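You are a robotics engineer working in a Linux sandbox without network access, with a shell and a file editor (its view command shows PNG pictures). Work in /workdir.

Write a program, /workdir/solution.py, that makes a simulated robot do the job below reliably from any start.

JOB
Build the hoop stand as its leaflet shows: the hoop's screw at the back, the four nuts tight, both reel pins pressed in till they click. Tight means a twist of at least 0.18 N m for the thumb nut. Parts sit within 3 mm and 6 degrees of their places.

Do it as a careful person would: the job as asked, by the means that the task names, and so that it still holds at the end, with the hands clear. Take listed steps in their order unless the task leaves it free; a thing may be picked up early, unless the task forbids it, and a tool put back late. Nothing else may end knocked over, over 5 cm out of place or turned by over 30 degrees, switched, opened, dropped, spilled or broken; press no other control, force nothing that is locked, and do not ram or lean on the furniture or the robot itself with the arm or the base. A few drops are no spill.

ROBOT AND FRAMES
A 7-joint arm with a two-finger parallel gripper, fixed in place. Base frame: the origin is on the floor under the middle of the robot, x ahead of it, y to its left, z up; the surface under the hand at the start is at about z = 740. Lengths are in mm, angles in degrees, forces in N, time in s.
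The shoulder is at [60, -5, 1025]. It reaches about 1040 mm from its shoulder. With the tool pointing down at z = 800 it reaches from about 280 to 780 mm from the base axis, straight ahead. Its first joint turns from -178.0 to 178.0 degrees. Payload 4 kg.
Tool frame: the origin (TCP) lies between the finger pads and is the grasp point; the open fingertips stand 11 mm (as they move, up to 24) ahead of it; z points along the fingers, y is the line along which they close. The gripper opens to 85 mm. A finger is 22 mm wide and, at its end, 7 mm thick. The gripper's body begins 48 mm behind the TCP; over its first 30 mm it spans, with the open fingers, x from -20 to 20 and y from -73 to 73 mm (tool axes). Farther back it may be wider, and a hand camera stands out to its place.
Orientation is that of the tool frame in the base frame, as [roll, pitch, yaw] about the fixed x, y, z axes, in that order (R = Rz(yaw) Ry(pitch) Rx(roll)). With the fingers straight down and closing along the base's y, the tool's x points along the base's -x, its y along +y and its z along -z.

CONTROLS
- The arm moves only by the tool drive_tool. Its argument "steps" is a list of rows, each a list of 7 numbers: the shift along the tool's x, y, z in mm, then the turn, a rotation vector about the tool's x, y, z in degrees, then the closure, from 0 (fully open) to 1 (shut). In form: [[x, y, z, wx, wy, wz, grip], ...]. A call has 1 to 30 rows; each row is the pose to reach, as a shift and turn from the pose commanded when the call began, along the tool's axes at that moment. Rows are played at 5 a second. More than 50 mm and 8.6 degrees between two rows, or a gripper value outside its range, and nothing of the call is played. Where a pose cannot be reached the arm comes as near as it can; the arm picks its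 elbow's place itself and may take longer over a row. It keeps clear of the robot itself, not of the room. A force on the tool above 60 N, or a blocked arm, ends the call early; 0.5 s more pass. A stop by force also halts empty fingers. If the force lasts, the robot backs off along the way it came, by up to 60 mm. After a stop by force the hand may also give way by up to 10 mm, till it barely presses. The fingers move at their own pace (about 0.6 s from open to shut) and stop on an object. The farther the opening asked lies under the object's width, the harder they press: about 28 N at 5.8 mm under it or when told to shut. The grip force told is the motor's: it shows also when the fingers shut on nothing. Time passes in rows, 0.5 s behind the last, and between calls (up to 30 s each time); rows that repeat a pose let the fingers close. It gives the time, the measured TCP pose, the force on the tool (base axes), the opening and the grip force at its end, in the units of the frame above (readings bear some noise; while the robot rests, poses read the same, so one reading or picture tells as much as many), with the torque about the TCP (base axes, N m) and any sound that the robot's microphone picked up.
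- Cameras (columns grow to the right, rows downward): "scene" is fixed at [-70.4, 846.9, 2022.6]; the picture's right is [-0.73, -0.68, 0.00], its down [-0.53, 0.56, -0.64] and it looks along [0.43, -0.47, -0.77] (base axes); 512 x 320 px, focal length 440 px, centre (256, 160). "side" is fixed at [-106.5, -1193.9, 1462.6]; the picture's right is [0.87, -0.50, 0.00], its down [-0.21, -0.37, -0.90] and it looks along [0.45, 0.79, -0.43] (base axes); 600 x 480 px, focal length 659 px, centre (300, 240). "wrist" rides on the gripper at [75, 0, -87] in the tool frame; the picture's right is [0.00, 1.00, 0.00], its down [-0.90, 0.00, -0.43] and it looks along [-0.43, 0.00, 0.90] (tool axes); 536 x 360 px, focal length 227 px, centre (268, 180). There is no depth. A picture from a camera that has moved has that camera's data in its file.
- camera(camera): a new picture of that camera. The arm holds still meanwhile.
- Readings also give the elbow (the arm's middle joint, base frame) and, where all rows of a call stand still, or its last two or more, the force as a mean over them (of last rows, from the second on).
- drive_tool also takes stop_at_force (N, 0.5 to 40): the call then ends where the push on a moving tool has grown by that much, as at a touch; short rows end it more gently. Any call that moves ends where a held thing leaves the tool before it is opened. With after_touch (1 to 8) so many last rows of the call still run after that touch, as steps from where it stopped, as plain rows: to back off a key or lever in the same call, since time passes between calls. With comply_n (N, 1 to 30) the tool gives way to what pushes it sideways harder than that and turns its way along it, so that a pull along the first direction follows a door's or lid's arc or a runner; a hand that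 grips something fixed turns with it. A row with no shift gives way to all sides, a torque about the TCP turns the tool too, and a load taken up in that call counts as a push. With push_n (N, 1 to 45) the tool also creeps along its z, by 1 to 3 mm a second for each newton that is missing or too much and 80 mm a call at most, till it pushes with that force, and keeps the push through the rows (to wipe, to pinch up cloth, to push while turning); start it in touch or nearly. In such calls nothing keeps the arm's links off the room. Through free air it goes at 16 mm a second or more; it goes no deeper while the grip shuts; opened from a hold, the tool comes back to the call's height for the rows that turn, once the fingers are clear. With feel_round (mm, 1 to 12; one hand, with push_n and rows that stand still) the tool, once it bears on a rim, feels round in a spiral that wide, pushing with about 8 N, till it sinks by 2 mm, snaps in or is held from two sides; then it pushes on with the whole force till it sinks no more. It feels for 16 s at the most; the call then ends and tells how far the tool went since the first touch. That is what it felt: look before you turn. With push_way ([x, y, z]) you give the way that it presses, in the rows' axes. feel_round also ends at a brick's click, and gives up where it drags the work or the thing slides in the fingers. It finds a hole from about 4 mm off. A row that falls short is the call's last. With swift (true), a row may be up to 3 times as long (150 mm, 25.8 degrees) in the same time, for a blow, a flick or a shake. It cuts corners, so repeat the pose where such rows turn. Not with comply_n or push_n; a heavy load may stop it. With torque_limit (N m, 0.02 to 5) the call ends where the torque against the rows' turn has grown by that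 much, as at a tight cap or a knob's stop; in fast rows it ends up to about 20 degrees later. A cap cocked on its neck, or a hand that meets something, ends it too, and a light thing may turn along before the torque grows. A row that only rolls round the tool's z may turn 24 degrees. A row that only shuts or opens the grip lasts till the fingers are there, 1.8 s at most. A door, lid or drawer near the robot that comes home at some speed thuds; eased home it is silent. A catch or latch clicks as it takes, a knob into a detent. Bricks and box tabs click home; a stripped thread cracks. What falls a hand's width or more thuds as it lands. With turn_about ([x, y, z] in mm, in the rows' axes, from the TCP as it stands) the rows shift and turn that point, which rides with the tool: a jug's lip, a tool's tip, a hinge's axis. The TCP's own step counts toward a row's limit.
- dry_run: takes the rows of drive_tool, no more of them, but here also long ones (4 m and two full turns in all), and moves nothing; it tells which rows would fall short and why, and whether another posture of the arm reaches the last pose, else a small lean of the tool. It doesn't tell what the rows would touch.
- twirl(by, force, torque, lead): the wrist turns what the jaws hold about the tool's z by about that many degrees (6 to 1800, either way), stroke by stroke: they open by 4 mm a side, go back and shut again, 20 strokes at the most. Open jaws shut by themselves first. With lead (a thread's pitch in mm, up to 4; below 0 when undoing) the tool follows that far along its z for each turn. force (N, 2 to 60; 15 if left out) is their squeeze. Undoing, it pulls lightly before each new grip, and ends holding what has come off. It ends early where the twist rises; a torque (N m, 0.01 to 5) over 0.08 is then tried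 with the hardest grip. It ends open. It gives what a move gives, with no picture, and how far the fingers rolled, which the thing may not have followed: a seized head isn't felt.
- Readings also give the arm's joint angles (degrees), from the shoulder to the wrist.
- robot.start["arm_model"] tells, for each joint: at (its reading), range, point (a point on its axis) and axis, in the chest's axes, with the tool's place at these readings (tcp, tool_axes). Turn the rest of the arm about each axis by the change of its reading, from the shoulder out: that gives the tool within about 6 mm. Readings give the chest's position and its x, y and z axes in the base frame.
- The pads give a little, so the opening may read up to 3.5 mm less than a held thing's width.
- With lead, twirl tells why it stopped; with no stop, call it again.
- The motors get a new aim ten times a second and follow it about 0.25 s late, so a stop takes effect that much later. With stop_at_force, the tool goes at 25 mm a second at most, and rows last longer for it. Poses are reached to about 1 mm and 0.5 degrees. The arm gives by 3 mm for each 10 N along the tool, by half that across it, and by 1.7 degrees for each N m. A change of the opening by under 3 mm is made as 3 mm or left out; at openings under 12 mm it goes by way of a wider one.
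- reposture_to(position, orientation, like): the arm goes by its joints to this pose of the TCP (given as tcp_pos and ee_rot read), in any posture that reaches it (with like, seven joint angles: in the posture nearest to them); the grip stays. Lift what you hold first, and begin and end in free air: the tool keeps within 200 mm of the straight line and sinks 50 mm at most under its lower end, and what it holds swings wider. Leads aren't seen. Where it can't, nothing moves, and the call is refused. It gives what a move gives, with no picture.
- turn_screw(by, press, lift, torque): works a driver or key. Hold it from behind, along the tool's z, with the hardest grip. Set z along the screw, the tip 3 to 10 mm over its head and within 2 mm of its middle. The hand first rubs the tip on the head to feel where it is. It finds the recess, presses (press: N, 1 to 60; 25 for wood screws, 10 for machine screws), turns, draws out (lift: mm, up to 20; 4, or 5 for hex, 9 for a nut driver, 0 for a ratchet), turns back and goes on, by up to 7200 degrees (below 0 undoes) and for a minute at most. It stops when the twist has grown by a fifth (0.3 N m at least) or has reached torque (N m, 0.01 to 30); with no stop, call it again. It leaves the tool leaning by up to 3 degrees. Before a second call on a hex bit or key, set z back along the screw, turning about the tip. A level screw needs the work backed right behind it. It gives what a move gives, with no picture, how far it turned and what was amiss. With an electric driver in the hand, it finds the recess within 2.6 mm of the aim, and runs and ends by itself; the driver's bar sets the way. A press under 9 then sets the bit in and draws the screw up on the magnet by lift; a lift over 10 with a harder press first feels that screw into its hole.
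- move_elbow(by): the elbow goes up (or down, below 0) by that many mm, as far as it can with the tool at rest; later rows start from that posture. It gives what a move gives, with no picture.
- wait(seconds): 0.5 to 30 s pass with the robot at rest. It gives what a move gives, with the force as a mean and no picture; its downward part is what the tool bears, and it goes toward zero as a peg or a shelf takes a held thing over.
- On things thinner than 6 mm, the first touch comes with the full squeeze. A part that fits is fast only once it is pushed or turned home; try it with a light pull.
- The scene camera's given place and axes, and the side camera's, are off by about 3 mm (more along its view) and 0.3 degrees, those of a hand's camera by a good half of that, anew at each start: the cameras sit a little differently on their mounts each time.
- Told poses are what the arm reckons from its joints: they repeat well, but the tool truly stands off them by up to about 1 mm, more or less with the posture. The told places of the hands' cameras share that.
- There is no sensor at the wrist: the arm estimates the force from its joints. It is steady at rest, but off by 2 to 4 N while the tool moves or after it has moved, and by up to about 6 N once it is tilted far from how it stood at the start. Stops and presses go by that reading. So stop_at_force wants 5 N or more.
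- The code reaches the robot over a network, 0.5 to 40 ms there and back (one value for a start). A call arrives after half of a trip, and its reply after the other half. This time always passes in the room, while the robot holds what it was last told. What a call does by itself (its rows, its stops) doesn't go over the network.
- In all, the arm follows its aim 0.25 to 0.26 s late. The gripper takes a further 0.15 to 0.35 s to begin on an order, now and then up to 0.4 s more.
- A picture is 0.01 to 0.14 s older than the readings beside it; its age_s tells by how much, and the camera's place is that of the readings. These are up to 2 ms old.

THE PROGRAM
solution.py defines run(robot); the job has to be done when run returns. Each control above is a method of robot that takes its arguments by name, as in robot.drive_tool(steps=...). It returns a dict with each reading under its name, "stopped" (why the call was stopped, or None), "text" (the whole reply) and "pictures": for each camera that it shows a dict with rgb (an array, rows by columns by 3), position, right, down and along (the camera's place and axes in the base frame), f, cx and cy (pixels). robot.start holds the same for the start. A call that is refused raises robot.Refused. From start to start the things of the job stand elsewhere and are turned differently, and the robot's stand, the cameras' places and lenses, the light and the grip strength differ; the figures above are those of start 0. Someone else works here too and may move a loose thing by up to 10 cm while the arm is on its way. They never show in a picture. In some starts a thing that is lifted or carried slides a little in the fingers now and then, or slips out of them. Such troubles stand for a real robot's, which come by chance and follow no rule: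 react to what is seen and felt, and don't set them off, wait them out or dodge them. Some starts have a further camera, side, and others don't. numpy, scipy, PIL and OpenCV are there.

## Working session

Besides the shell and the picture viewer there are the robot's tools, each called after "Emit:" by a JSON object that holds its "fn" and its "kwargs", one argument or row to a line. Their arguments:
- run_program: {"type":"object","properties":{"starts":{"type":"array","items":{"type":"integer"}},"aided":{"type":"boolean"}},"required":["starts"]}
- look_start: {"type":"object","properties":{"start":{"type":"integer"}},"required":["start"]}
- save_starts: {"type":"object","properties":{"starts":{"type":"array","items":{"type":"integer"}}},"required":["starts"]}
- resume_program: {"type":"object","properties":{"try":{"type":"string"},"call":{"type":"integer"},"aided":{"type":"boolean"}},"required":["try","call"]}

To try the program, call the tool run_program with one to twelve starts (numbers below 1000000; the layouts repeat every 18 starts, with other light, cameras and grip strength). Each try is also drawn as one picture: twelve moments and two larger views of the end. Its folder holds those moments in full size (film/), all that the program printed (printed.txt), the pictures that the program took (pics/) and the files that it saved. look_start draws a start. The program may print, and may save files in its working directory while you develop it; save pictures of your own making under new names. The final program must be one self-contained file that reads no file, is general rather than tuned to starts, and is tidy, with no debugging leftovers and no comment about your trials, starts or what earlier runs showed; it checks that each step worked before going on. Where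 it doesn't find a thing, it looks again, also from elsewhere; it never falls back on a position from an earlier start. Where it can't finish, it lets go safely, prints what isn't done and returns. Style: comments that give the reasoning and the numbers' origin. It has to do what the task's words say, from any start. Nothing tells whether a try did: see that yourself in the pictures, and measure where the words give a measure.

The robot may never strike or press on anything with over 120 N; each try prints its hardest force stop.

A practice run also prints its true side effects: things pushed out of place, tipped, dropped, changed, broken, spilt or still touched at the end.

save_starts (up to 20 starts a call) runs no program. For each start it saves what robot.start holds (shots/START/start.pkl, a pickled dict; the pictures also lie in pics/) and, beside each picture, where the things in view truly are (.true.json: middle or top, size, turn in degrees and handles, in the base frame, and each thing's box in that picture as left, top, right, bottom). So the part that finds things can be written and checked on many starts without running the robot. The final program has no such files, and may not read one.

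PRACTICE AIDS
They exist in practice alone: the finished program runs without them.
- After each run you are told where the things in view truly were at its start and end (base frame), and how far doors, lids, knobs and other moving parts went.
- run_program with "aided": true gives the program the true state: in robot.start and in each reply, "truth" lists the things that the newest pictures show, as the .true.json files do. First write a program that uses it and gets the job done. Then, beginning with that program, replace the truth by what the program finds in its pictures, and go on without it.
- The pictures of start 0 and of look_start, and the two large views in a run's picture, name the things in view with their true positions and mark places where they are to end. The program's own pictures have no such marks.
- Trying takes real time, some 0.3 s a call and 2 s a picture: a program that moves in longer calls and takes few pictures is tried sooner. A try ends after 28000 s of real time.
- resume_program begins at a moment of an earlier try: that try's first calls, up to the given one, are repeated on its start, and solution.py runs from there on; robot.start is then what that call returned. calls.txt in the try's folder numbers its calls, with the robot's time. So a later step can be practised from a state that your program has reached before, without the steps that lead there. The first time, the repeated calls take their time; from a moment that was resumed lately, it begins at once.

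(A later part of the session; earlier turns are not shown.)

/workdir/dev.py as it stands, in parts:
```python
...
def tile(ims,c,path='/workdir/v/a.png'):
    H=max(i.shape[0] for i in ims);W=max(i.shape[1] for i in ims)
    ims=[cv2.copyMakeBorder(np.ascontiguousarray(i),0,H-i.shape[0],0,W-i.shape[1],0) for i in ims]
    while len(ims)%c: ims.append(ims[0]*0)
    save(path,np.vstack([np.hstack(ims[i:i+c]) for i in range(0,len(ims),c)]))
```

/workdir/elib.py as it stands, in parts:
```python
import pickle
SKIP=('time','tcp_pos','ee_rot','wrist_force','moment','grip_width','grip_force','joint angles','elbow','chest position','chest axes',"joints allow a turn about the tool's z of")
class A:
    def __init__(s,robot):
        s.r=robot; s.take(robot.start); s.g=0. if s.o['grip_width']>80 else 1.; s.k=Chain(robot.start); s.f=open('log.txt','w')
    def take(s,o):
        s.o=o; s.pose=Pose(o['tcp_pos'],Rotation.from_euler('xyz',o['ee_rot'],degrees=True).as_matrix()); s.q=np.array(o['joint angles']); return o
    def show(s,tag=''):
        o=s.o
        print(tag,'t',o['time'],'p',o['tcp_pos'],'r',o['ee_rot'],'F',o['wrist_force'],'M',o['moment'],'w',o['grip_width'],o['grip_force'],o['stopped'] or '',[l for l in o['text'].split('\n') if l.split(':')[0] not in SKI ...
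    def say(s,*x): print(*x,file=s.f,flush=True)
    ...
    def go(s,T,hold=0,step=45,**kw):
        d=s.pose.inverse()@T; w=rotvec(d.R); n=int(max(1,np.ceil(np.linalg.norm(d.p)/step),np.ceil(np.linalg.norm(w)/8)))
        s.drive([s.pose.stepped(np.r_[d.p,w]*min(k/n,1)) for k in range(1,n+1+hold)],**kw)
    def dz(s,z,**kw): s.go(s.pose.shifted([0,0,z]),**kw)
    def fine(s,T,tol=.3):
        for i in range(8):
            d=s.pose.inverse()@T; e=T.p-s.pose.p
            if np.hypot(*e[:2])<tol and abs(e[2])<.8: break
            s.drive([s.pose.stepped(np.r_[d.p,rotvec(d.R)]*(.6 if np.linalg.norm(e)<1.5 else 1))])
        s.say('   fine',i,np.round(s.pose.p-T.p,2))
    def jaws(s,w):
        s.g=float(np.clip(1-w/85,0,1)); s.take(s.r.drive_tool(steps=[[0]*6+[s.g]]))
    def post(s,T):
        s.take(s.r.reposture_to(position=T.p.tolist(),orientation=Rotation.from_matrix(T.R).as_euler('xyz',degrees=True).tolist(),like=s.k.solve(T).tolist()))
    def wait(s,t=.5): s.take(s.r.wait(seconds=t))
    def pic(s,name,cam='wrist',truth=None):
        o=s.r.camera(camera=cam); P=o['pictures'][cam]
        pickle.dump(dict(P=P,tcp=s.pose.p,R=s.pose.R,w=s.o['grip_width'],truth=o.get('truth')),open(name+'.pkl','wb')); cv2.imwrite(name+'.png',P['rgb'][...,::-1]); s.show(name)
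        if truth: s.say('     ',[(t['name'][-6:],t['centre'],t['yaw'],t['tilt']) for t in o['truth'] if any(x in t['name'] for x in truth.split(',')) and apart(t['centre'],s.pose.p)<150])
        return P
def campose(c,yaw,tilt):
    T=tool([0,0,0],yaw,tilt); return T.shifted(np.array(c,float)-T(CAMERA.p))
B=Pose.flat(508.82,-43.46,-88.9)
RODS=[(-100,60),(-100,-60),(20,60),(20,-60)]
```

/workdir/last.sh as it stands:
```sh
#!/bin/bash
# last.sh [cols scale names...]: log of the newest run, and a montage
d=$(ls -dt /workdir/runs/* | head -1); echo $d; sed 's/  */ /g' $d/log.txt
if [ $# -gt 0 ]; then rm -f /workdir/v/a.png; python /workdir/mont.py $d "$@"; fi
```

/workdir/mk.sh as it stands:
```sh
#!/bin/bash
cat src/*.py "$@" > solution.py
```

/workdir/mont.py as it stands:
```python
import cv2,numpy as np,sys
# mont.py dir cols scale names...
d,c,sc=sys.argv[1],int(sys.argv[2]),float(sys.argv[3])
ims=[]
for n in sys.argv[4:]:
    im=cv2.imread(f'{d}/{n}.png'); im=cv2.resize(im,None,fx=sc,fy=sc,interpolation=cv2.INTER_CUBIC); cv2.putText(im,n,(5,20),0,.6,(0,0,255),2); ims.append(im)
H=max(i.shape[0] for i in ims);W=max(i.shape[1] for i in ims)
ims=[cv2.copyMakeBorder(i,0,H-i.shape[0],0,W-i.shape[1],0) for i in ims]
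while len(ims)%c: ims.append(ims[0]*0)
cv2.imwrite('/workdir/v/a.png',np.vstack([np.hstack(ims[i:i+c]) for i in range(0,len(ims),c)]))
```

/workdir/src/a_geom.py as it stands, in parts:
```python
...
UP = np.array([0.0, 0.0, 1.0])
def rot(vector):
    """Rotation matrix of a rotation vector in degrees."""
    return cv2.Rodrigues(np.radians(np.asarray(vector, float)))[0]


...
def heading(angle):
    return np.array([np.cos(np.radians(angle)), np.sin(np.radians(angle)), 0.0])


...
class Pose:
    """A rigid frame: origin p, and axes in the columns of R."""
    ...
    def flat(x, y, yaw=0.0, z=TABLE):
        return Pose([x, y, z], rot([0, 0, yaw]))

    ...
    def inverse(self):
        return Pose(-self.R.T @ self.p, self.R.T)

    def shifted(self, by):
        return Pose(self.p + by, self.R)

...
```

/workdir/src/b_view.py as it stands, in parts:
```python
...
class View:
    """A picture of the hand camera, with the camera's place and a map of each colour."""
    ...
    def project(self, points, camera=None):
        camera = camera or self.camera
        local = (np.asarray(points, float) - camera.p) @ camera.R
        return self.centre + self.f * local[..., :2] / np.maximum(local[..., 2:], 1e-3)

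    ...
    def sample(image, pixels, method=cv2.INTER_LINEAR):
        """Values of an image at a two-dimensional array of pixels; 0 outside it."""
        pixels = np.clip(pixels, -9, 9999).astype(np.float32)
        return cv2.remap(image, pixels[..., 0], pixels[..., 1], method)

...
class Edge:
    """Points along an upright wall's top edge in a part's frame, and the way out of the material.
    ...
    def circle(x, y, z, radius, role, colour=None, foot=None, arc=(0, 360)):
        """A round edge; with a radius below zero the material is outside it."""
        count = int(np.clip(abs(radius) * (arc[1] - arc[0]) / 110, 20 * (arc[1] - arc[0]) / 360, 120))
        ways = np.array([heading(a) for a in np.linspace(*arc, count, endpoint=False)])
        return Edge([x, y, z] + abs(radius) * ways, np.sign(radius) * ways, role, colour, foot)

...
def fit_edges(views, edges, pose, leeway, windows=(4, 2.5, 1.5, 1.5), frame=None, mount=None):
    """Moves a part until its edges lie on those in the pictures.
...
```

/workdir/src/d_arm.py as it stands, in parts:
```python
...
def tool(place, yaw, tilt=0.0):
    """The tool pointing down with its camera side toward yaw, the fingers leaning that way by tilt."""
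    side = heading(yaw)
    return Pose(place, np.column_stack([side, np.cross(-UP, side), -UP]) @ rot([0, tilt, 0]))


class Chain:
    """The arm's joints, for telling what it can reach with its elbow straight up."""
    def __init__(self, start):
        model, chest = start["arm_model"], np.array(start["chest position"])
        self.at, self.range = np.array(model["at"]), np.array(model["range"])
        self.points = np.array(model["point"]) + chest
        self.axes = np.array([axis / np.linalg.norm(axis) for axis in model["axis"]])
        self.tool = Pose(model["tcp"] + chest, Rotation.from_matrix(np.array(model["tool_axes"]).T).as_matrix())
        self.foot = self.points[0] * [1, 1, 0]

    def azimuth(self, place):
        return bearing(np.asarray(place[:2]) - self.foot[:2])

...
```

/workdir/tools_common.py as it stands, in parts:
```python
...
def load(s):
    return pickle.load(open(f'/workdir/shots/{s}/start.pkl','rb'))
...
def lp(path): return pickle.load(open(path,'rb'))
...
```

View /workdir/v/a.png

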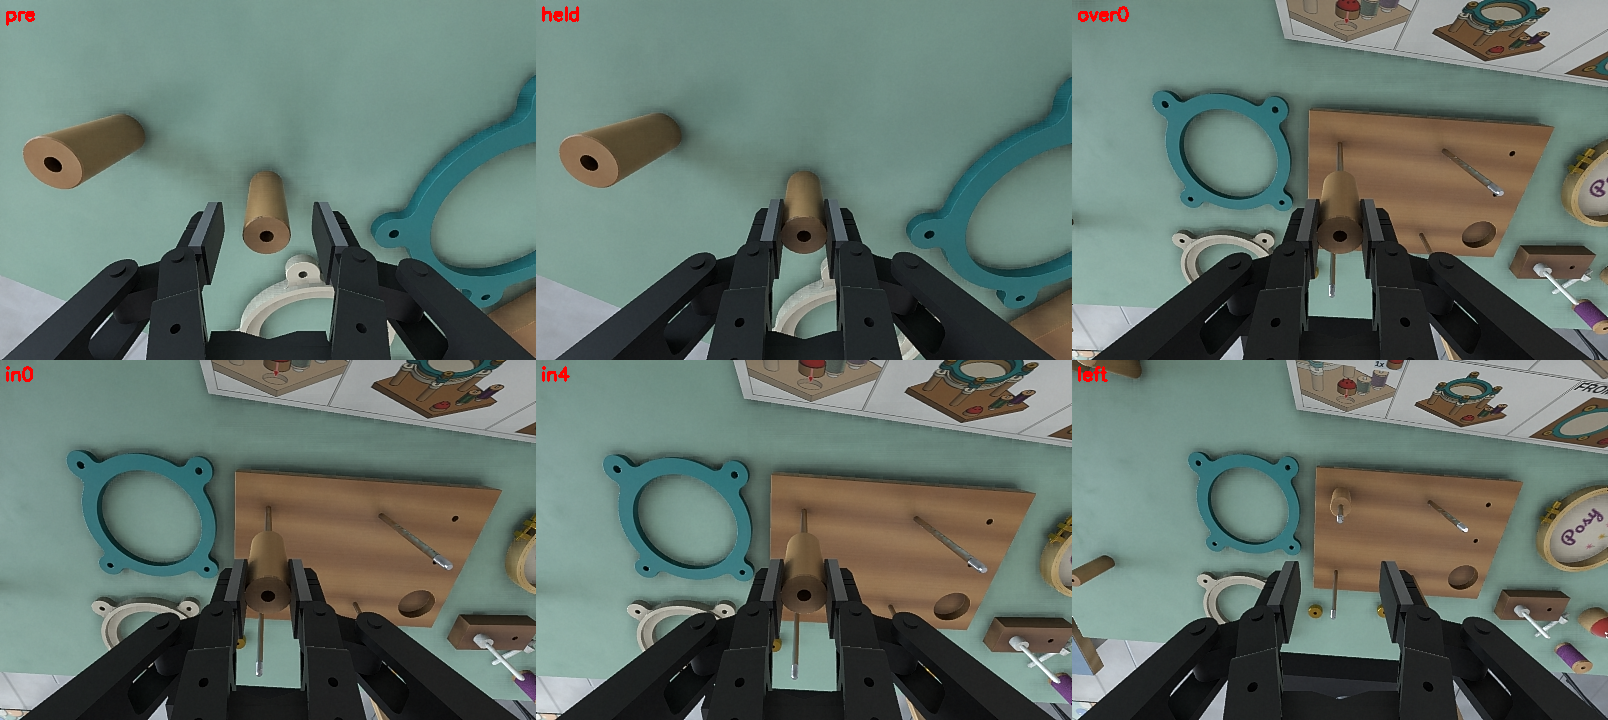

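```bash
cd /workdir; cat > e7.py <<'E'
def run(robot):
    a=A(robot)
    R=B([20,-60,0])
    a.post(campose([R[0]-90,R[1]-10,930],0,25)); a.wait(); a.pic('r0')
    a.post(tool([R[0],R[1],868],0,0)); a.wait(); a.pic('r1')
    a.go(tool([R[0],R[1],835],0,0)); a.wait(); a.pic('r2')
    a.go(tool([R[0]-25,R[1],835],0,0)); a.wait(); a.pic('r3')
E
sed -i '/campose(\[R/d' e7.py; ./mk.sh elib.py e7.py
```

```text
(no output)
```

Emit:
{"fn": "run_program", "kwargs": {
  "starts": [4],
  "aided": true
}}

```text
start 4: the program ran to its end; ended at 13 s after 9 calls; force stops 0; side effects: none; picture: runs/011_start4/film.png
truly, at the start (base frame, mm): hoop stand base middle [508.0, -43.0, 801.0], turned -89.0 degrees; seat ring middle [344.0, 209.0, 746.0], turned -85.0 degrees; embroidery hoop middle [545.0, -304.0, 748.0], turned -15.0 degrees; clamp ring middle [534.0, 190.0, 744.0], turned -88.0 degrees; stand pillar middle [694.0, 318.0, 767.0], turned 48.0 degrees; stand pillar middle [417.0, 438.0, 767.0], turned 111.0 degrees; stand pillar middle [694.0, 378.0, 767.0], turned -83.0 degrees; stand pillar middle [442.0, 344.0, 767.0], turned 13.0 degrees; purple floss reel middle [299.0, -402.0, 761.0], turned -90.0 degrees; green floss reel middle [594.0, -516.0, 761.0], turned -101.0 degrees; pincushion middle [381.0, -413.0, 760.0], turned -141.0 degrees; thumb nut middle [352.0, 85.0, 747.0], turned -97.0 degrees; thumb nut middle [366.0, -37.0, 747.0], turned -13.0 degrees; thumb nut middle [301.0, -99.0, 747.0], turned 154.0 degrees; thumb nut middle [315.0, -173.0, 747.0], turned -26.0 degrees; reel pin middle [401.0, -259.0, 785.0], turned -86.0 degrees
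truly, at the end (base frame, mm): hoop stand base middle [508.0, -43.0, 801.0], turned -89.0 degrees; seat ring middle [344.0, 209.0, 746.0], turned -85.0 degrees; embroidery hoop middle [545.0, -304.0, 748.0], turned -15.0 degrees; clamp ring middle [534.0, 190.0, 744.0], turned -88.0 degrees; stand pillar middle [694.0, 318.0, 767.0], turned 48.0 degrees; stand pillar middle [417.0, 438.0, 767.0], turned 111.0 degrees; stand pillar middle [694.0, 378.0, 767.0], turned -83.0 degrees; stand pillar middle [442.0, 344.0, 767.0], turned 13.0 degrees; purple floss reel middle [299.0, -402.0, 761.0], turned -90.0 degrees; green floss reel middle [594.0, -516.0, 761.0], turned -101.0 degrees; pincushion middle [381.0, -413.0, 760.0], turned -141.0 degrees; thumb nut middle [352.0, 85.0, 747.0], turned -97.0 degrees; thumb nut middle [366.0, -37.0, 747.0], turned -13.0 degrees; thumb nut middle [301.0, -99.0, 747.0], turned 154.0 degrees; thumb nut middle [315.0, -173.0, 747.0], turned -26.0 degrees; reel pin middle [401.0, -259.0, 785.0], turned -86.0 degrees
```

```bash
cd /workdir; ./last.sh; python - <<'E'
from dev import *
d=sorted(glob.glob('runs/*'))[-1]; mount,_=lp('runs/007_start4/mount.pkl'); B=Pose.flat(508.82,-43.46,-88.9)
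ims=[]
for n in ('r1','r2','r3'):
    v=View(lp(f'{d}/{n}.pkl')['P'],mount); R=B([20,-60,0]); w=(v.camera.p-R)*[1,1,0]; w/=np.linalg.norm(w); s=np.cross(UP,w)
    u,z=np.meshgrid(np.arange(-12,12,.06),np.arange(132,92,-.06))
    ims.append(np.clip(v.sample(v.rgb,v.project(R+u[...,None]*s+z[...,None]*UP),cv2.INTER_CUBIC)*1.3,0,255).astype(np.uint8))
    for zz in (123,111): cv2.line(ims[-1],(0,int((132-zz)/.06)),(60,int((132-zz)/.06)),(255,0,0))
    for uu in (-3,3): cv2.line(ims[-1],(int((12+uu)/.06),0),(int((12+uu)/.06),40),(255,0,0))
tile(ims,3)
E
```

```text
/workdir/runs/011_start4
r1 t 9.1 p [448.7, -64.4, 868.2] r [179.9, 0.1, 0.2] F [0.4, -1.1, -0.3] M [0.07, 0.02, -0.02] w 85.2 0.1 ['mean force: [0.37, -1.08, -0.29]'] ['mean force']
r2 t 10.9 p [449.7, -64.7, 834.7] r [179.8, 0.0, -0.3] F [1.1, -0.2, 0.4] M [0.05, 0.17, 0.04] w 85.2 0.1 ['mean force: [1.09, -0.15, 0.41]'] ['mean force']
r3 t 12.6 p [424.1, -64.6, 835.0] r [-179.8, -0.4, 0.2] F [-0.1, 0.3, 1.0] M [-0.01, -0.17, -0.02] w 85.2 0.0 ['mean force: [-0.17, 0.23, 0.97]'] ['mean force']
```

View /workdir/v/a.png

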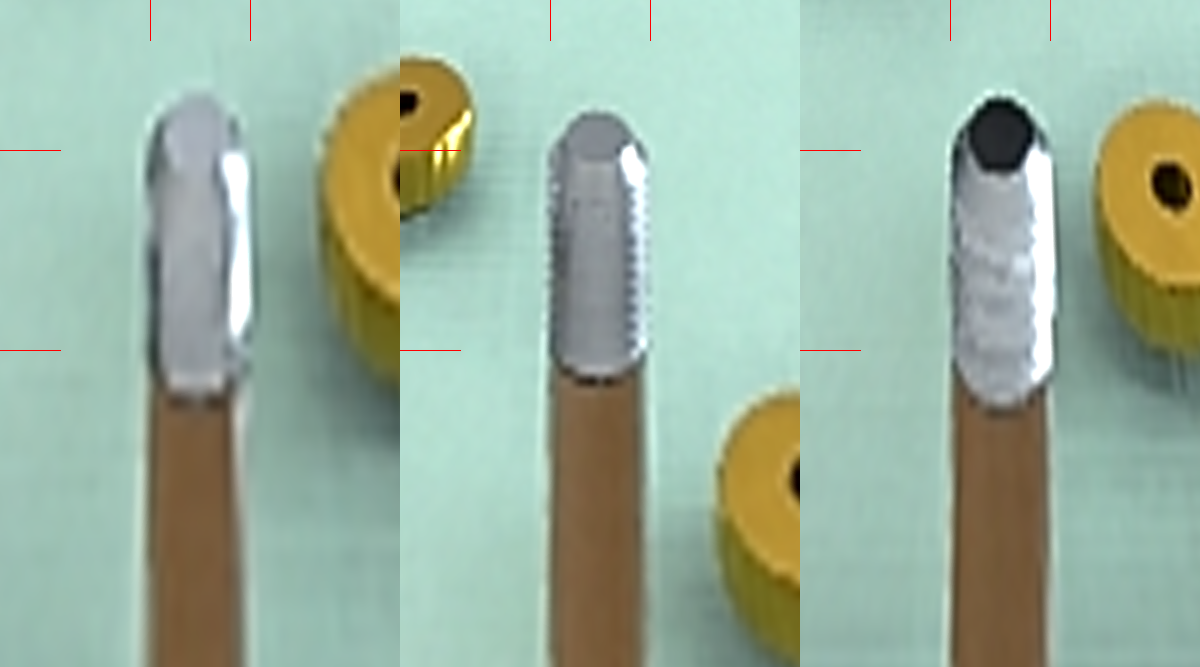

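```bash
cd /workdir; cat >> elib.py <<'E'
MOUNT=pickle.load(open('/workdir/runs/007_start4/mount.pkl','rb'))[0] if __import__('os').path.exists('/workdir/runs/007_start4/mount.pkl') else None
LUGS=[(60,60),(-60,60),(-60,-60),(60,-60)]
def ring_edges(col,top,inner,hole):
    E=[]
    for k,(x,y) in enumerate(LUGS):
        E+=[Edge.circle(x,y,9,-hole,'hole'),Edge.circle(x,y,9,14,'outline',col,0,(45+90*k-70,45+90*k+70)),Edge.circle(0,0,top,74,'outline',col,0,(90*k-30,90*k+30))]
    return E+[Edge.circle(0,0,9,-inner,'outline',col,0)]
SEAT=ring_edges('cream',13,55.5,3.55); CLAMP=ring_edges('teal',9,58.5,3.65)
def probe(a,T,depth,tag,force=6):
    """lower T by depth with a discrete search"""
    goal=T.p[2]-depth; centre=T.p.copy(); k=0; level=None; a.fine(T)
    for i in range(14):
        a.go(Pose([*a.pose.p[:2],goal-1],T.R),step=3,stop_at_force=force); a.show(f'{tag} probe')
        z=a.pose.p[2]
        if z<goal+1.5: return True
        if level is None or z<level-3: level=z; centre=a.pose.p.copy(); k=0
        k+=1; a.go(Pose([*a.pose.p[:2],z+2.5],T.R)); a.fine(Pose([*(centre+heading(137.5*k)*.55*k**.5)[:2],z+2.5],T.R),.4)
    return False
E
python -c "
from dev import *
print(lp('runs/007_start4/mount.pkl'))"
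sed -i "s|^MOUNT=.*|MOUNT=np.array($(python -c "
from dev import *
print(np.round(lp('runs/007_start4/mount.pkl')[0],3).tolist())"))|" elib.py
cat > e8.py <<'E'
def run(robot):
    a=A(robot)
    for (x,y),tilt,rod in zip(((442,344),(417,438),(694,318),(694,378)),(0,0,8,12),RODS):
        az=a.k.azimuth([x,y]); G=tool([x,y,798],az,tilt)
        if x==694 and y==318: G=tool([x,y,798],az,tilt)
        a.post(G.shifted([0,0,70])); a.jaws(42); a.go(G); a.fine(G); a.jaws(0); a.dz(70)
        R=B([*rod,0]); T=tool([*R[:2],863+58+4],5,tilt); a.post(T.shifted([0,0,15])); a.wait()
        probe(a,T,105,'pillar'); a.jaws(40); a.dz(90); a.pic(f'p{x}{y}',truth='pillar,base')
    a.jaws(85)
    a.post(campose([344,209,960],36,15)); a.wait(); V=[View(a.pic('s0'),MOUNT)]
    F=fit_edges(V,SEAT,Pose.flat(344,209,-85),[2,2,0,0,0,2]); a.say('seat',F.pose.p,F.pose.yaw,F.share)
    S=F.pose; az=S.yaw+90; G=tool(S.p+heading(az+90)*64.75+[0,0,25],az)
    a.go(G.shifted([0,0,60])); a.jaws(36); a.go(G); a.fine(G); a.pic('s1'); held=a.pose.inverse()@S; a.jaws(0); a.pic('s2',truth='seat'); a.dz(40); a.pic('s3',truth='seat'); a.dz(110); a.pic('s4',truth='seat')
    T=B@Pose([-40,0,127],rot([0,0,0]))@held.inverse(); a.post(T.shifted([0,0,15])); a.wait(); a.pic('s5',truth='seat'); a.pic('s5s','side')
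    a.fine(T); a.pic('s6',truth='seat')
E
./mk.sh elib.py e8.py
```

```text
(array([ 0.  ,  1.19,  1.31, -0.02,  0.02,  0.13]), np.float64(742.369235438612))
```

Emit:
{"fn": "run_program", "kwargs": {
  "starts": [4],
  "aided": true
}}

```text
start 4: the program crashed; ended at 87 s after 67 calls; force stops 0; side effects: stand pillar0 is still touched; picture: runs/012_start4/film.png
truly, at the start (base frame, mm): hoop stand base middle [508.0, -43.0, 801.0], turned -89.0 degrees; seat ring middle [344.0, 209.0, 746.0], turned -85.0 degrees; embroidery hoop middle [545.0, -304.0, 748.0], turned -15.0 degrees; clamp ring middle [534.0, 190.0, 744.0], turned -88.0 degrees; stand pillar middle [694.0, 318.0, 767.0], turned 48.0 degrees; stand pillar middle [417.0, 438.0, 767.0], turned 111.0 degrees; stand pillar middle [694.0, 378.0, 767.0], turned -83.0 degrees; stand pillar middle [442.0, 344.0, 767.0], turned 13.0 degrees; purple floss reel middle [299.0, -402.0, 761.0], turned -90.0 degrees; green floss reel middle [594.0, -516.0, 761.0], turned -101.0 degrees; pincushion middle [381.0, -413.0, 760.0], turned -141.0 degrees; thumb nut middle [352.0, 85.0, 747.0], turned -97.0 degrees; thumb nut middle [366.0, -37.0, 747.0], turned -13.0 degrees; thumb nut middle [301.0, -99.0, 747.0], turned 154.0 degrees; thumb nut middle [315.0, -173.0, 747.0], turned -26.0 degrees; reel pin middle [401.0, -259.0, 785.0], turned -86.0 degrees
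truly, at the end (base frame, mm): hoop stand base middle [508.0, -43.0, 801.0], turned -89.0 degrees; seat ring middle [344.0, 209.0, 746.0], turned -85.0 degrees; embroidery hoop middle [545.0, -304.0, 748.0], turned -15.0 degrees; clamp ring middle [534.0, 190.0, 744.0], turned -88.0 degrees; stand pillar middle [570.0, -63.0, 878.0], turned 25.0 degrees; stand pillar middle [447.0, 55.0, 789.0], turned 66.0 degrees; stand pillar middle [694.0, 378.0, 767.0], turned -83.0 degrees; stand pillar middle [566.0, 58.0, 789.0], turned -24.0 degrees; purple floss reel middle [299.0, -402.0, 761.0], turned -90.0 degrees; green floss reel middle [594.0, -516.0, 761.0], turned -101.0 degrees; pincushion middle [381.0, -413.0, 760.0], turned -141.0 degrees; thumb nut middle [352.0, 85.0, 747.0], turned -97.0 degrees; thumb nut middle [366.0, -37.0, 747.0], turned -13.0 degrees; thumb nut middle [301.0, -99.0, 747.0], turned 154.0 degrees; thumb nut middle [315.0, -173.0, 747.0], turned -26.0 degrees; reel pin middle [401.0, -259.0, 785.0], turned -86.0 degrees
Traceback (most recent call last):
  File "solution.py", line 414, in run
    probe(a,T,105,'pillar'); a.jaws(40); a.dz(90); a.pic(f'p{x}{y}',truth='pillar,base')
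    ~~~~~^^^^^^^^^^^^^^^^^^
  File "solution.py", line 401, in probe
    a.go(Pose([*a.pose.p[:2],goal-1],T.R),step=3,stop_at_force=force); a.show(f'{tag} probe')
    ~~~~^^^^^^^^^^^^^^^^^^^^^^^^^^^^^^^^^^^^^^^^^^^^^^^^^^^^^^^^^^^^^
  File "solution.py", line 367, in go
    s.drive([s.pose.stepped(np.r_[d.p,w]*min(k/n,1)) for k in range(1,n+1+hold)],**kw)
    ~~~~~~~^^^^^^^^^^^^^^^^^^^^^^^^^^^^^^^^^^^^^^^^^^^^^^^^^^^^^^^^^^^^^^^^^^^^^^^^^^^
  File "solution.py", line 364, in drive
    s.take(s.r.drive_tool(steps=rows,**kw))
           ~~~~~~~~~~~~~~^^^^^^^^^^^^^^^^^
Refused: row 1 steps farther than a row can; nothing moved
```

```bash
cd /workdir; sed -i "s/; sed 's.*log.txt/; sed 's\/  *\/ \/g; s\/: the force on the tool changed by as much.*\/ FORCE\/; s\/\\\\[.mean force.*\/\/' \$d\/log.txt/" last.sh; cat last.sh; ./last.sh 3 1 s0 s1 s2 s4 s6 s5s
```

```text
#!/bin/bash
# last.sh [cols scale names...]: log of the newest run, and a montage
d=$(ls -dt /workdir/runs/* | head -1); echo $d; sed 's/  */ /g; s/: the force on the tool changed by as much.*/ FORCE/; s/\[.mean force.*//' $d/log.txt
if [ $# -gt 0 ]; then rm -f /workdir/v/a.png; python /workdir/mont.py $d "$@"; fi
/workdir/runs/012_start4
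 fine 7 [0.1 1.2 0.3]
 fine 2 [ 0.11 -0.07 -0.2 ]
pillar probe t 31.9 p [566.7, 58.0, 820.5] r [179.9, 0.1, 4.9] F [-1.2, -1.9, 6.1] M [0.13, 0.02, 0.06] w 24.0 32.3 
p442344 t 34.3 p [566.8, 57.6, 909.8] r [180.0, -0.1, 5.0] F [-0.6, -1.5, -0.2] M [0.13, -0.31, 0.03] w 40.0 0.1 
 [('d base', [508.0, -43.0, 801.0], -89.0, 0), ('pillar', [566.0, 58.0, 789.0], -24.0, 0)]
 fine 7 [-0.2 0.2 -0.1]
 fine 2 [-0.11 0.13 -0.1 ]
pillar probe t 60.0 p [446.8, 55.5, 820.8] r [-180.0, 0.0, 4.9] F [-1.0, -0.4, 6.1] M [0.01, -0.08, 0.07] w 24.0 32.6 
p417438 t 62.7 p [446.7, 55.3, 909.5] r [-180.0, -0.1, 4.9] F [0.7, -0.3, -0.9] M [-0.09, 0.18, 0.08] w 40.0 0.0 
 [('d base', [508.0, -43.0, 801.0], -89.0, 0), ('pillar', [447.0, 55.0, 789.0], 66.0, 0), ('pillar', [566.0, 58.0, 789.0], -24.0, 0)]
 fine 7 [-0.5 0.1 0.1]
 fine 6 [ 0.01 -0.2 0.3 ][ WARN:0@0.007] global loadsave.cpp:275 findDecoder imread_('/workdir/runs/012_start4/s0.png'): can't open/read file: check file path/integrity
Traceback (most recent call last):
  File "/workdir/mont.py", line 6, in <module>
    im=cv2.imread(f'{d}/{n}.png'); im=cv2.resize(im,None,fx=sc,fy=sc,interpolation=cv2.INTER_CUBIC); cv2.putText(im,n,(5,20),0,.6,(0,0,255),2); ims.append(im)
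                                      ~~~~~~~~~~^^^^^^^^^^^^^^^^^^^^^^^^^^^^^^^^^^^^^^^^^^^^^^^^^^^
cv2.error: OpenCV(4.12.0) /io/opencv/modules/imgproc/src/resize.cpp:4208: error: (-215:Assertion failed) !ssize.empty() in function 'resize'
```

View /workdir/v/a.png

```text
The path /workdir/v/a.png does not exist. Please provide a valid path.
```

```bash
cd /workdir; python - <<'E'
s=open('elib.py').read()
s=s.replace("            s.take(s.r.drive_tool(steps=rows,**kw))\n","            s.take(s.r.drive_tool(steps=rows,**kw))\n            if s.o['stopped']: break\n")
s=s.replace("step=3,stop_at_force=force","step=4,stop_at_force=force")
open('elib.py','w').write(s)
E
./mk.sh elib.py e8.py
```

```text
(no output)
```

Emit:
{"fn": "run_program", "kwargs": {
  "starts": [4],
  "aided": true
}}

```text
start 4: the program ran to its end; ended at 153 s after 134 calls; force stops 0; side effects: stand seat is still touched; picture: runs/013_start4/film.png
truly, at the start (base frame, mm): hoop stand base middle [508.0, -43.0, 801.0], turned -89.0 degrees; seat ring middle [344.0, 209.0, 746.0], turned -85.0 degrees; embroidery hoop middle [545.0, -304.0, 748.0], turned -15.0 degrees; clamp ring middle [534.0, 190.0, 744.0], turned -88.0 degrees; stand pillar middle [694.0, 318.0, 767.0], turned 48.0 degrees; stand pillar middle [417.0, 438.0, 767.0], turned 111.0 degrees; stand pillar middle [694.0, 378.0, 767.0], turned -83.0 degrees; stand pillar middle [442.0, 344.0, 767.0], turned 13.0 degrees; purple floss reel middle [299.0, -402.0, 761.0], turned -90.0 degrees; green floss reel middle [594.0, -516.0, 761.0], turned -101.0 degrees; pincushion middle [381.0, -413.0, 760.0], turned -141.0 degrees; thumb nut middle [352.0, 85.0, 747.0], turned -97.0 degrees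; thumb nut middle [366.0, -37.0, 747.0], turned -13.0 degrees; thumb nut middle [301.0, -99.0, 747.0], turned 154.0 degrees; thumb nut middle [315.0, -173.0, 747.0], turned -26.0 degrees; reel pin middle [401.0, -259.0, 785.0], turned -86.0 degrees
truly, at the end (base frame, mm): hoop stand base middle [508.0, -43.0, 801.0], turned -89.0 degrees; seat ring middle [508.0, -3.0, 873.0], turned -88.0 degrees; embroidery hoop middle [545.0, -304.0, 748.0], turned -15.0 degrees; clamp ring middle [534.0, 190.0, 744.0], turned -88.0 degrees; stand pillar middle [569.0, -62.0, 789.0], turned 24.0 degrees; stand pillar middle [447.0, 56.0, 789.0], turned 66.0 degrees; stand pillar middle [449.0, -65.0, 789.0], turned -107.0 degrees; stand pillar middle [567.0, 58.0, 789.0], turned -24.0 degrees; purple floss reel middle [299.0, -402.0, 761.0], turned -90.0 degrees; green floss reel middle [594.0, -516.0, 761.0], turned -101.0 degrees; pincushion middle [381.0, -413.0, 760.0], turned -141.0 degrees; thumb nut middle [352.0, 85.0, 747.0], turned -97.0 degrees; thumb nut middle [366.0, -37.0, 747.0], turned -13.0 degrees; thumb nut middle [301.0, -99.0, 747.0], turned 154.0 degrees; thumb nut middle [315.0, -173.0, 747.0], turned -26.0 degrees; reel pin middle [401.0, -259.0, 785.0], turned -86.0 degrees
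```

```bash
cd /workdir; ./last.sh 3 1 s0 s1 s2 s4 s6 s5s
```

```text
/workdir/runs/013_start4
 fine 7 [0.1 1.2 0.3]
 fine 2 [ 0.11 -0.07 -0.2 ]
pillar probe t 29.5 p [567.7, 57.6, 820.6] r [179.9, 0.0, 5.0] F [0.2, -1.3, 4.7] M [0.08, -0.06, -0.02] w 24.0 32.7 
p442344 t 31.8 p [567.0, 57.2, 909.3] r [179.9, -0.1, 5.0] F [0.4, -2.6, 1.2] M [0.37, 0.13, -0.07] w 40.0 0.1 
 [('d base', [508.0, -43.0, 801.0], -89.0, 0), ('pillar', [567.0, 58.0, 789.0], -24.0, 0)]
 fine 2 [-0.1 0.2 0.1]
 fine 7 [-0.01 -0.07 -0.7 ]
pillar probe t 51.8 p [447.2, 55.2, 908.8] r [179.8, -0.4, 4.6] F [-0.4, -1.2, -0.4] M [0.01, -0.09, 0.12] w 24.0 32.6 stopped in row 6 FORCE
 fine 5 [-0.29 -0.07 0.1 ]
pillar probe t 57.1 p [447.4, 56.0, 909.0] r [179.8, 0.1, 5.1] F [0.6, -0.2, -0.3] M [-0.01, -0.35, 0.15] w 24.0 32.8 stopped in row 3 FORCE
 fine 5 [-0.17 0.17 -0.1 ]
pillar probe t 62.7 p [447.2, 54.8, 909.1] r [-179.9, 0.0, 5.1] F [0.2, -0.6, 1.6] M [0.17, -0.13, 0.19] w 24.0 33.0 stopped in row 3 FORCE
 fine 3 [-0.08 0.24 -0.5 ]
pillar probe t 70.9 p [447.3, 56.3, 819.7] r [179.9, 0.2, 5.0] F [-3.4, -3.1, 3.7] M [0.13, -0.37, 0.01] w 24.0 32.7 
p417438 t 73.0 p [447.9, 56.6, 909.4] r [179.9, -0.2, 5.1] F [1.0, -0.7, -0.3] M [0.08, 0.0, -0.03] w 40.0 0.1 
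 [('d base', [508.0, -43.0, 801.0], -89.0, 0), ('pillar', [447.0, 56.0, 789.0], 66.0, 0), ('pillar', [567.0, 58.0, 789.0], -24.0, 0)]
 fine 1 [0.1 0. 0.2]
 fine 1 [-0.09 -0.1 0.4 ]
pillar probe t 88.2 p [569.8, -62.4, 907.6] r [-179.9, -8.0, 5.2] F [0.2, -0.8, 0.1] M [0.1, -0.09, -0.15] w 23.6 32.7 stopped in row 7 FORCE
 fine 0 [ 0.01 -0.27 0.1 ]
pillar probe t 94.0 p [569.5, -62.5, 818.9] r [-179.9, -7.9, 4.7] F [-0.1, -0.1, 2.1] M [-0.09, -0.1, 0.02] w 23.6 33.0 
p694318 t 96.2 p [568.8, -62.2, 909.6] r [179.8, -7.7, 4.7] F [0.3, -1.3, 0.8] M [0.16, -0.06, 0.04] w 40.4 0.1 
 [('d base', [508.0, -43.0, 801.0], -89.0, 0), ('pillar', [569.0, -62.0, 789.0], 24.0, 0), ('pillar', [567.0, 58.0, 789.0], -24.0, 0)]
 fine 7 [-0.8 0.9 -0.5]
 fine 7 [-0.52 0.51 0.3 ]
pillar probe t 121.8 p [449.1, -64.4, 908.1] r [179.7, -12.2, 5.1] F [0.5, -0.5, 2.2] M [-0.01, -0.04, 0.04] w 23.6 32.6 stopped in row 6 FORCE
 fine 2 [ 0.11 -0.17 -0.1 ]
pillar probe t 129.5 p [448.6, -64.5, 819.7] r [179.7, -12.1, 5.1] F [-0.7, -0.8, 2.0] M [-0.01, -0.19, 0.22] w 23.6 32.9 stopped in row 23 FORCE
p694378 t 131.7 p [448.6, -65.2, 909.6] r [179.7, -12.2, 5.1] F [1.6, -0.5, 0.3] M [-0.01, 0.29, 0.04] w 40.4 0.1 
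 [('d base', [508.0, -43.0, 801.0], -89.0, 0), ('pillar', [569.0, -62.0, 789.0], 24.0, 0), ('pillar', [447.0, 56.0, 789.0], 66.0, 0), ('pillar', [449.0, -65.0, 789.0], -107.0, 0)]
s0 t 136.8 p [303.5, 179.8, 856.7] r [179.8, -15.1, 36.0] F [0.6, -2.1, 0.1] M [0.05, 0.14, 0.12] w 85.2 0.1 
seat [344.23336972 208.49557009 740. ] -85.1928946900464 0.9813084112149533
 fine 3 [-0.01 -0.02 -0.1 ]
s1 t 143.0 p [338.8, 273.0, 764.9] r [-179.8, 0.1, 4.9] F [1.6, -0.7, 0.4] M [-0.02, 0.25, 0.1] w 36.4 0.1 
s2 t 144.2 p [338.7, 273.0, 766.1] r [-179.8, 0.1, 4.4] F [0.9, 0.1, 0.5] M [-0.15, -0.04, 0.17] w 20.4 33.1 
 [('t ring', [344.0, 209.0, 747.0], -85.0, 0)]
s3 t 144.9 p [339.4, 273.2, 805.7] r [-179.7, 0.0, 4.4] F [0.7, -0.7, -0.7] M [0.13, -0.1, 0.01] w 20.4 32.2 
 [('t ring', [344.0, 209.0, 786.0], -85.0, 0)]
s4 t 146.0 p [338.9, 273.0, 915.6] r [-179.8, 0.0, 4.4] F [1.5, -0.5, 0.2] M [-0.1, 0.08, -0.16] w 20.4 32.6 
 [('t ring', [344.0, 209.0, 896.0], -85.0, 0)]
s5 t 149.8 p [506.8, 61.3, 907.2] r [-179.9, 0.1, 1.3] F [0.4, -1.2, 0.3] M [0.08, -0.09, -0.03] w 20.4 32.7 
 [('t ring', [509.0, -3.0, 888.0], -88.0, 0)]
s5s t 149.8 p [506.8, 61.3, 907.2] r [-179.9, 0.1, 1.3] F [0.4, -1.2, 0.3] M [0.08, -0.09, -0.03] w 20.4 32.7 
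 fine 5 [-0.1 0.25 0. ]
s6 t 153.4 p [506.7, 61.5, 891.9] r [-179.8, 0.1, 1.3] F [-0.7, -3.1, 0.6] M [0.32, -0.14, 0.0] w 20.4 33.0 
 [('t ring', [508.0, -3.0, 873.0], -88.0, 0)]
```

View /workdir/v/a.png

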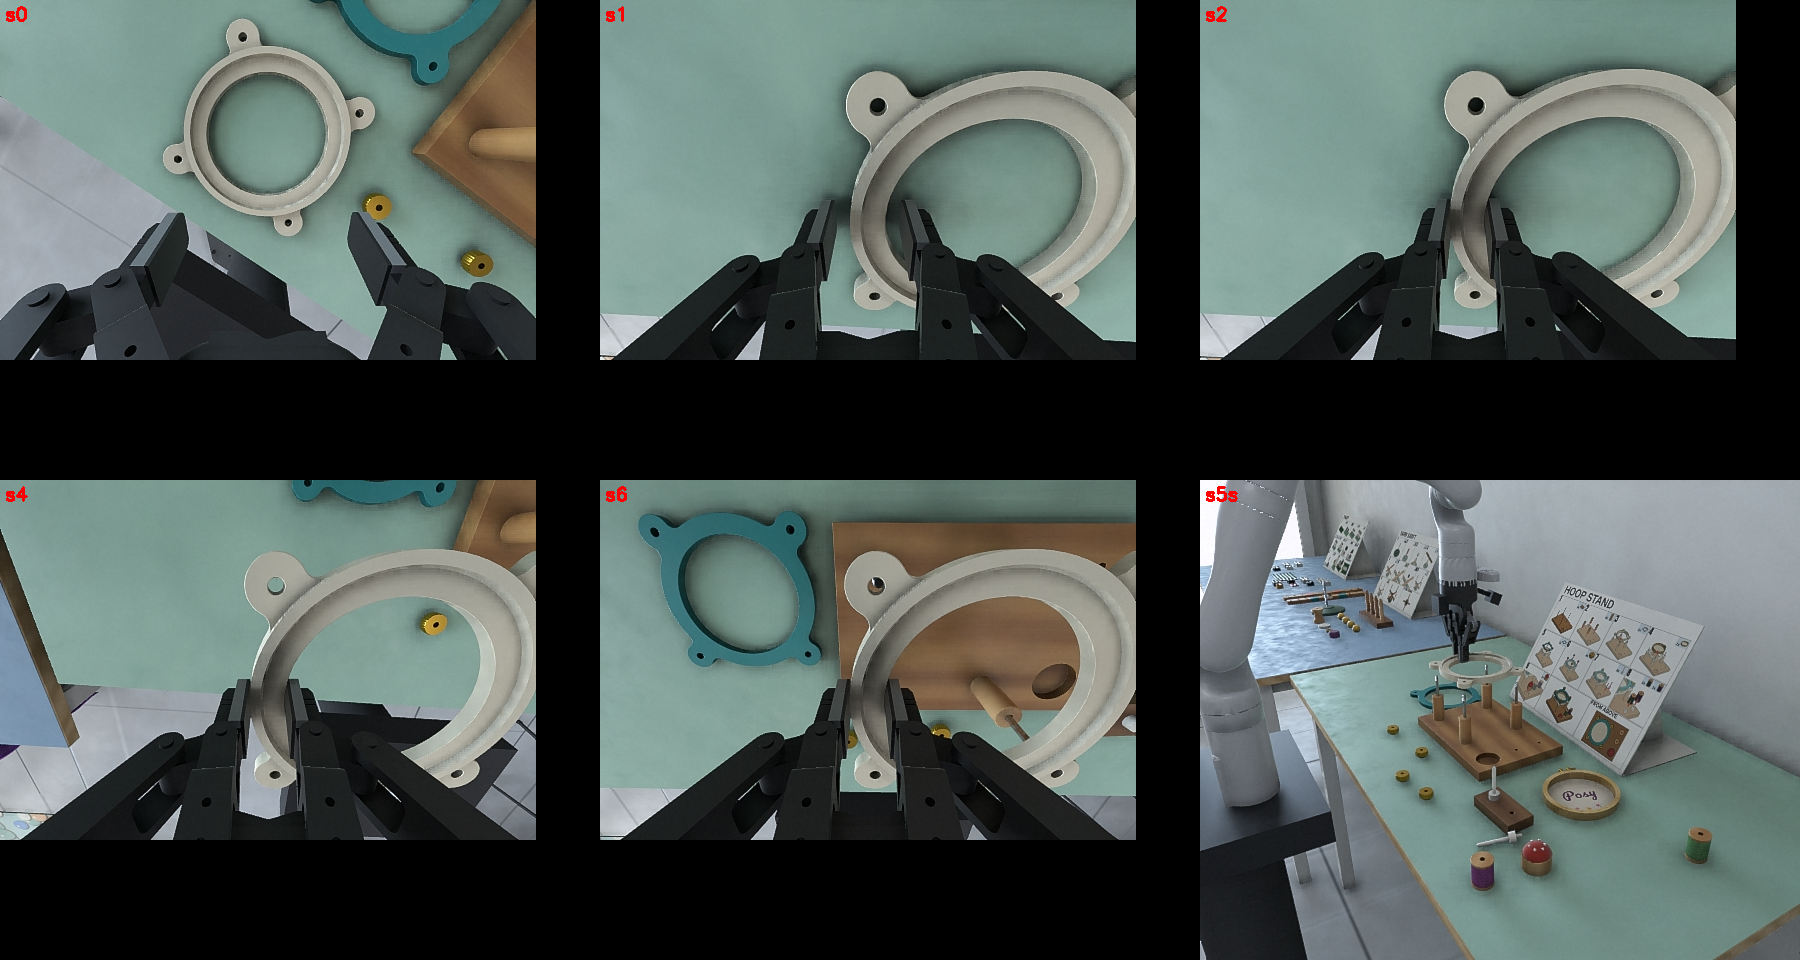

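```bash
cd /workdir; tail -3 runs/013_start4/calls.txt | cut -c1-200; python - <<'E'
s=open('elib.py').read()
s=s.replace("s.k=Chain(robot.start)","s.k=Chain(robot.start if 'arm_model' in robot.start else pickle.loads(START))")
import pickle
st=pickle.load(open('shots/4/start.pkl','rb'))
s+="START=%r\n"%pickle.dumps({k:st[k] for k in('arm_model','chest position')})
s=s.replace("s.take(robot.start); s.g=0. if s.o['grip_width']>80 else 1.","s.take(robot.start if 'tcp_pos' in robot.start else robot.wait(seconds=.5)); s.g=1. if s.o['grip_force']>5 else max(0,1-s.o['grip_width']/85)")
s+='''HOOP=[Edge.circle(0,0,16,66,'outline','wood',0,(115,425)),Edge.circle(0,0,16,-58,'outline','wood',2)]
'''
open('elib.py','w').write(s)
E
cat > e9.py <<'E'
def run(robot):
    a=A(robot); T=a.pose
    probe(a,T,50,'seat'); a.pic('s7',truth='seat,base'); a.jaws(34); a.dz(70); a.pic('s8',truth='seat,base'); a.jaws(85)
    H=Pose.flat(*(np.array([545,-304,0])-6*heading(75))[:2],-15)
    a.post(campose([*H.p[:2],960],-30,15)); a.wait(); V=[View(a.pic('h0'),MOUNT)]
    F=fit_edges(V,HOOP,H,[2,2,0,0,0,0]); a.say('hoop',F.pose.p,F.pose.yaw,F.share); H=F.pose
    az=H.yaw+45; G=tool(H.p+heading(az+90)*62+[0,0,31],az); az=H.yaw+30-45; G=tool(H.p+heading(az-90)*62+[0,0,31],az+0)
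    a.go(G.shifted([0,0,60])); a.jaws(26); a.go(G); a.fine(G); a.pic('h1'); held=a.pose.inverse()@H; a.jaws(0); a.pic('h2',truth='hoop'); a.dz(140); a.pic('h3',truth='hoop')
    T=B@Pose([-40,0,130])@held.inverse(); a.post(T); a.wait(); a.pic('h4',truth='hoop')
    probe(a,T,44,'hoop'); a.pic('h5',truth='hoop,seat'); a.jaws(22); a.dz(70); a.pic('h6',truth='hoop,seat'); a.jaws(85)
    a.post(campose([534,190,960],22,15)); a.wait(); V=[View(a.pic('k0'),MOUNT)]
    F=fit_edges(V,CLAMP,Pose.flat(534,190,-88),[2,2,0,0,0,2]); a.say('clamp',F.pose.p,F.pose.yaw,F.share)
    S=F.pose; az=S.yaw+90; G=tool(S.p+heading(az+90)*66.25+[0,0,26.5],az)
    a.go(G.shifted([0,0,60])); a.jaws(32); a.go(G); a.fine(G); a.pic('k1'); held=a.pose.inverse()@S; a.jaws(0); a.pic('k2',truth='clamp'); a.dz(150); a.pic('k3',truth='clamp')
    T=B@Pose([-40,0,127])@held.inverse(); a.post(T.shifted([0,0,10])); a.wait(); a.pic('k4',truth='clamp')
    probe(a,T,25,'clamp'); a.pic('k5',truth='clamp,hoop,seat'); a.jaws(30); a.dz(70); a.pic('k6',truth='clamp,hoop,seat,base')
E
./mk.sh elib.py e9.py
```

```text
132 152.7 s drive_tool
133 153.4 s drive_tool
134 153.4 s camera
```

Emit:
{"fn": "resume_program", "kwargs": {
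  "try": "013_start4",
  "call": 134,
  "aided": true
}}

```text
start 4: the program ran to its end; ended at 217 s after 63 calls; force stops 0; side effects: none; picture: runs/014_start4/film.png
truly, at the start (base frame, mm): hoop stand base middle [508.0, -43.0, 801.0], turned -89.0 degrees; seat ring middle [344.0, 209.0, 746.0], turned -85.0 degrees; embroidery hoop middle [545.0, -304.0, 748.0], turned -15.0 degrees; clamp ring middle [534.0, 190.0, 744.0], turned -88.0 degrees; stand pillar middle [694.0, 318.0, 767.0], turned 48.0 degrees; stand pillar middle [417.0, 438.0, 767.0], turned 111.0 degrees; stand pillar middle [694.0, 378.0, 767.0], turned -83.0 degrees; stand pillar middle [442.0, 344.0, 767.0], turned 13.0 degrees; purple floss reel middle [299.0, -402.0, 761.0], turned -90.0 degrees; green floss reel middle [594.0, -516.0, 761.0], turned -101.0 degrees; pincushion middle [381.0, -413.0, 760.0], turned -141.0 degrees; thumb nut middle [352.0, 85.0, 747.0], turned -97.0 degrees; thumb nut middle [366.0, -37.0, 747.0], turned -13.0 degrees; thumb nut middle [301.0, -99.0, 747.0], turned 154.0 degrees; thumb nut middle [315.0, -173.0, 747.0], turned -26.0 degrees; reel pin middle [401.0, -259.0, 785.0], turned -86.0 degrees
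truly, at the end (base frame, mm): hoop stand base middle [508.0, -43.0, 801.0], turned -89.0 degrees; seat ring middle [508.0, -3.0, 823.0], turned -89.0 degrees; embroidery hoop middle [514.0, -3.0, 834.0], turned -89.0 degrees; clamp ring middle [508.0, -4.0, 846.0], turned -89.0 degrees; stand pillar middle [569.0, -62.0, 789.0], turned 24.0 degrees; stand pillar middle [447.0, 56.0, 789.0], turned 67.0 degrees; stand pillar middle [449.0, -65.0, 789.0], turned -107.0 degrees; stand pillar middle [567.0, 58.0, 789.0], turned -24.0 degrees; purple floss reel middle [299.0, -402.0, 761.0], turned -90.0 degrees; green floss reel middle [594.0, -516.0, 761.0], turned -101.0 degrees; pincushion middle [381.0, -413.0, 760.0], turned -141.0 degrees; thumb nut middle [352.0, 85.0, 747.0], turned -97.0 degrees; thumb nut middle [366.0, -37.0, 747.0], turned -13.0 degrees; thumb nut middle [301.0, -99.0, 747.0], turned 154.0 degrees; thumb nut middle [315.0, -173.0, 747.0], turned -26.0 degrees; reel pin middle [401.0, -259.0, 785.0], turned -86.0 degrees
```

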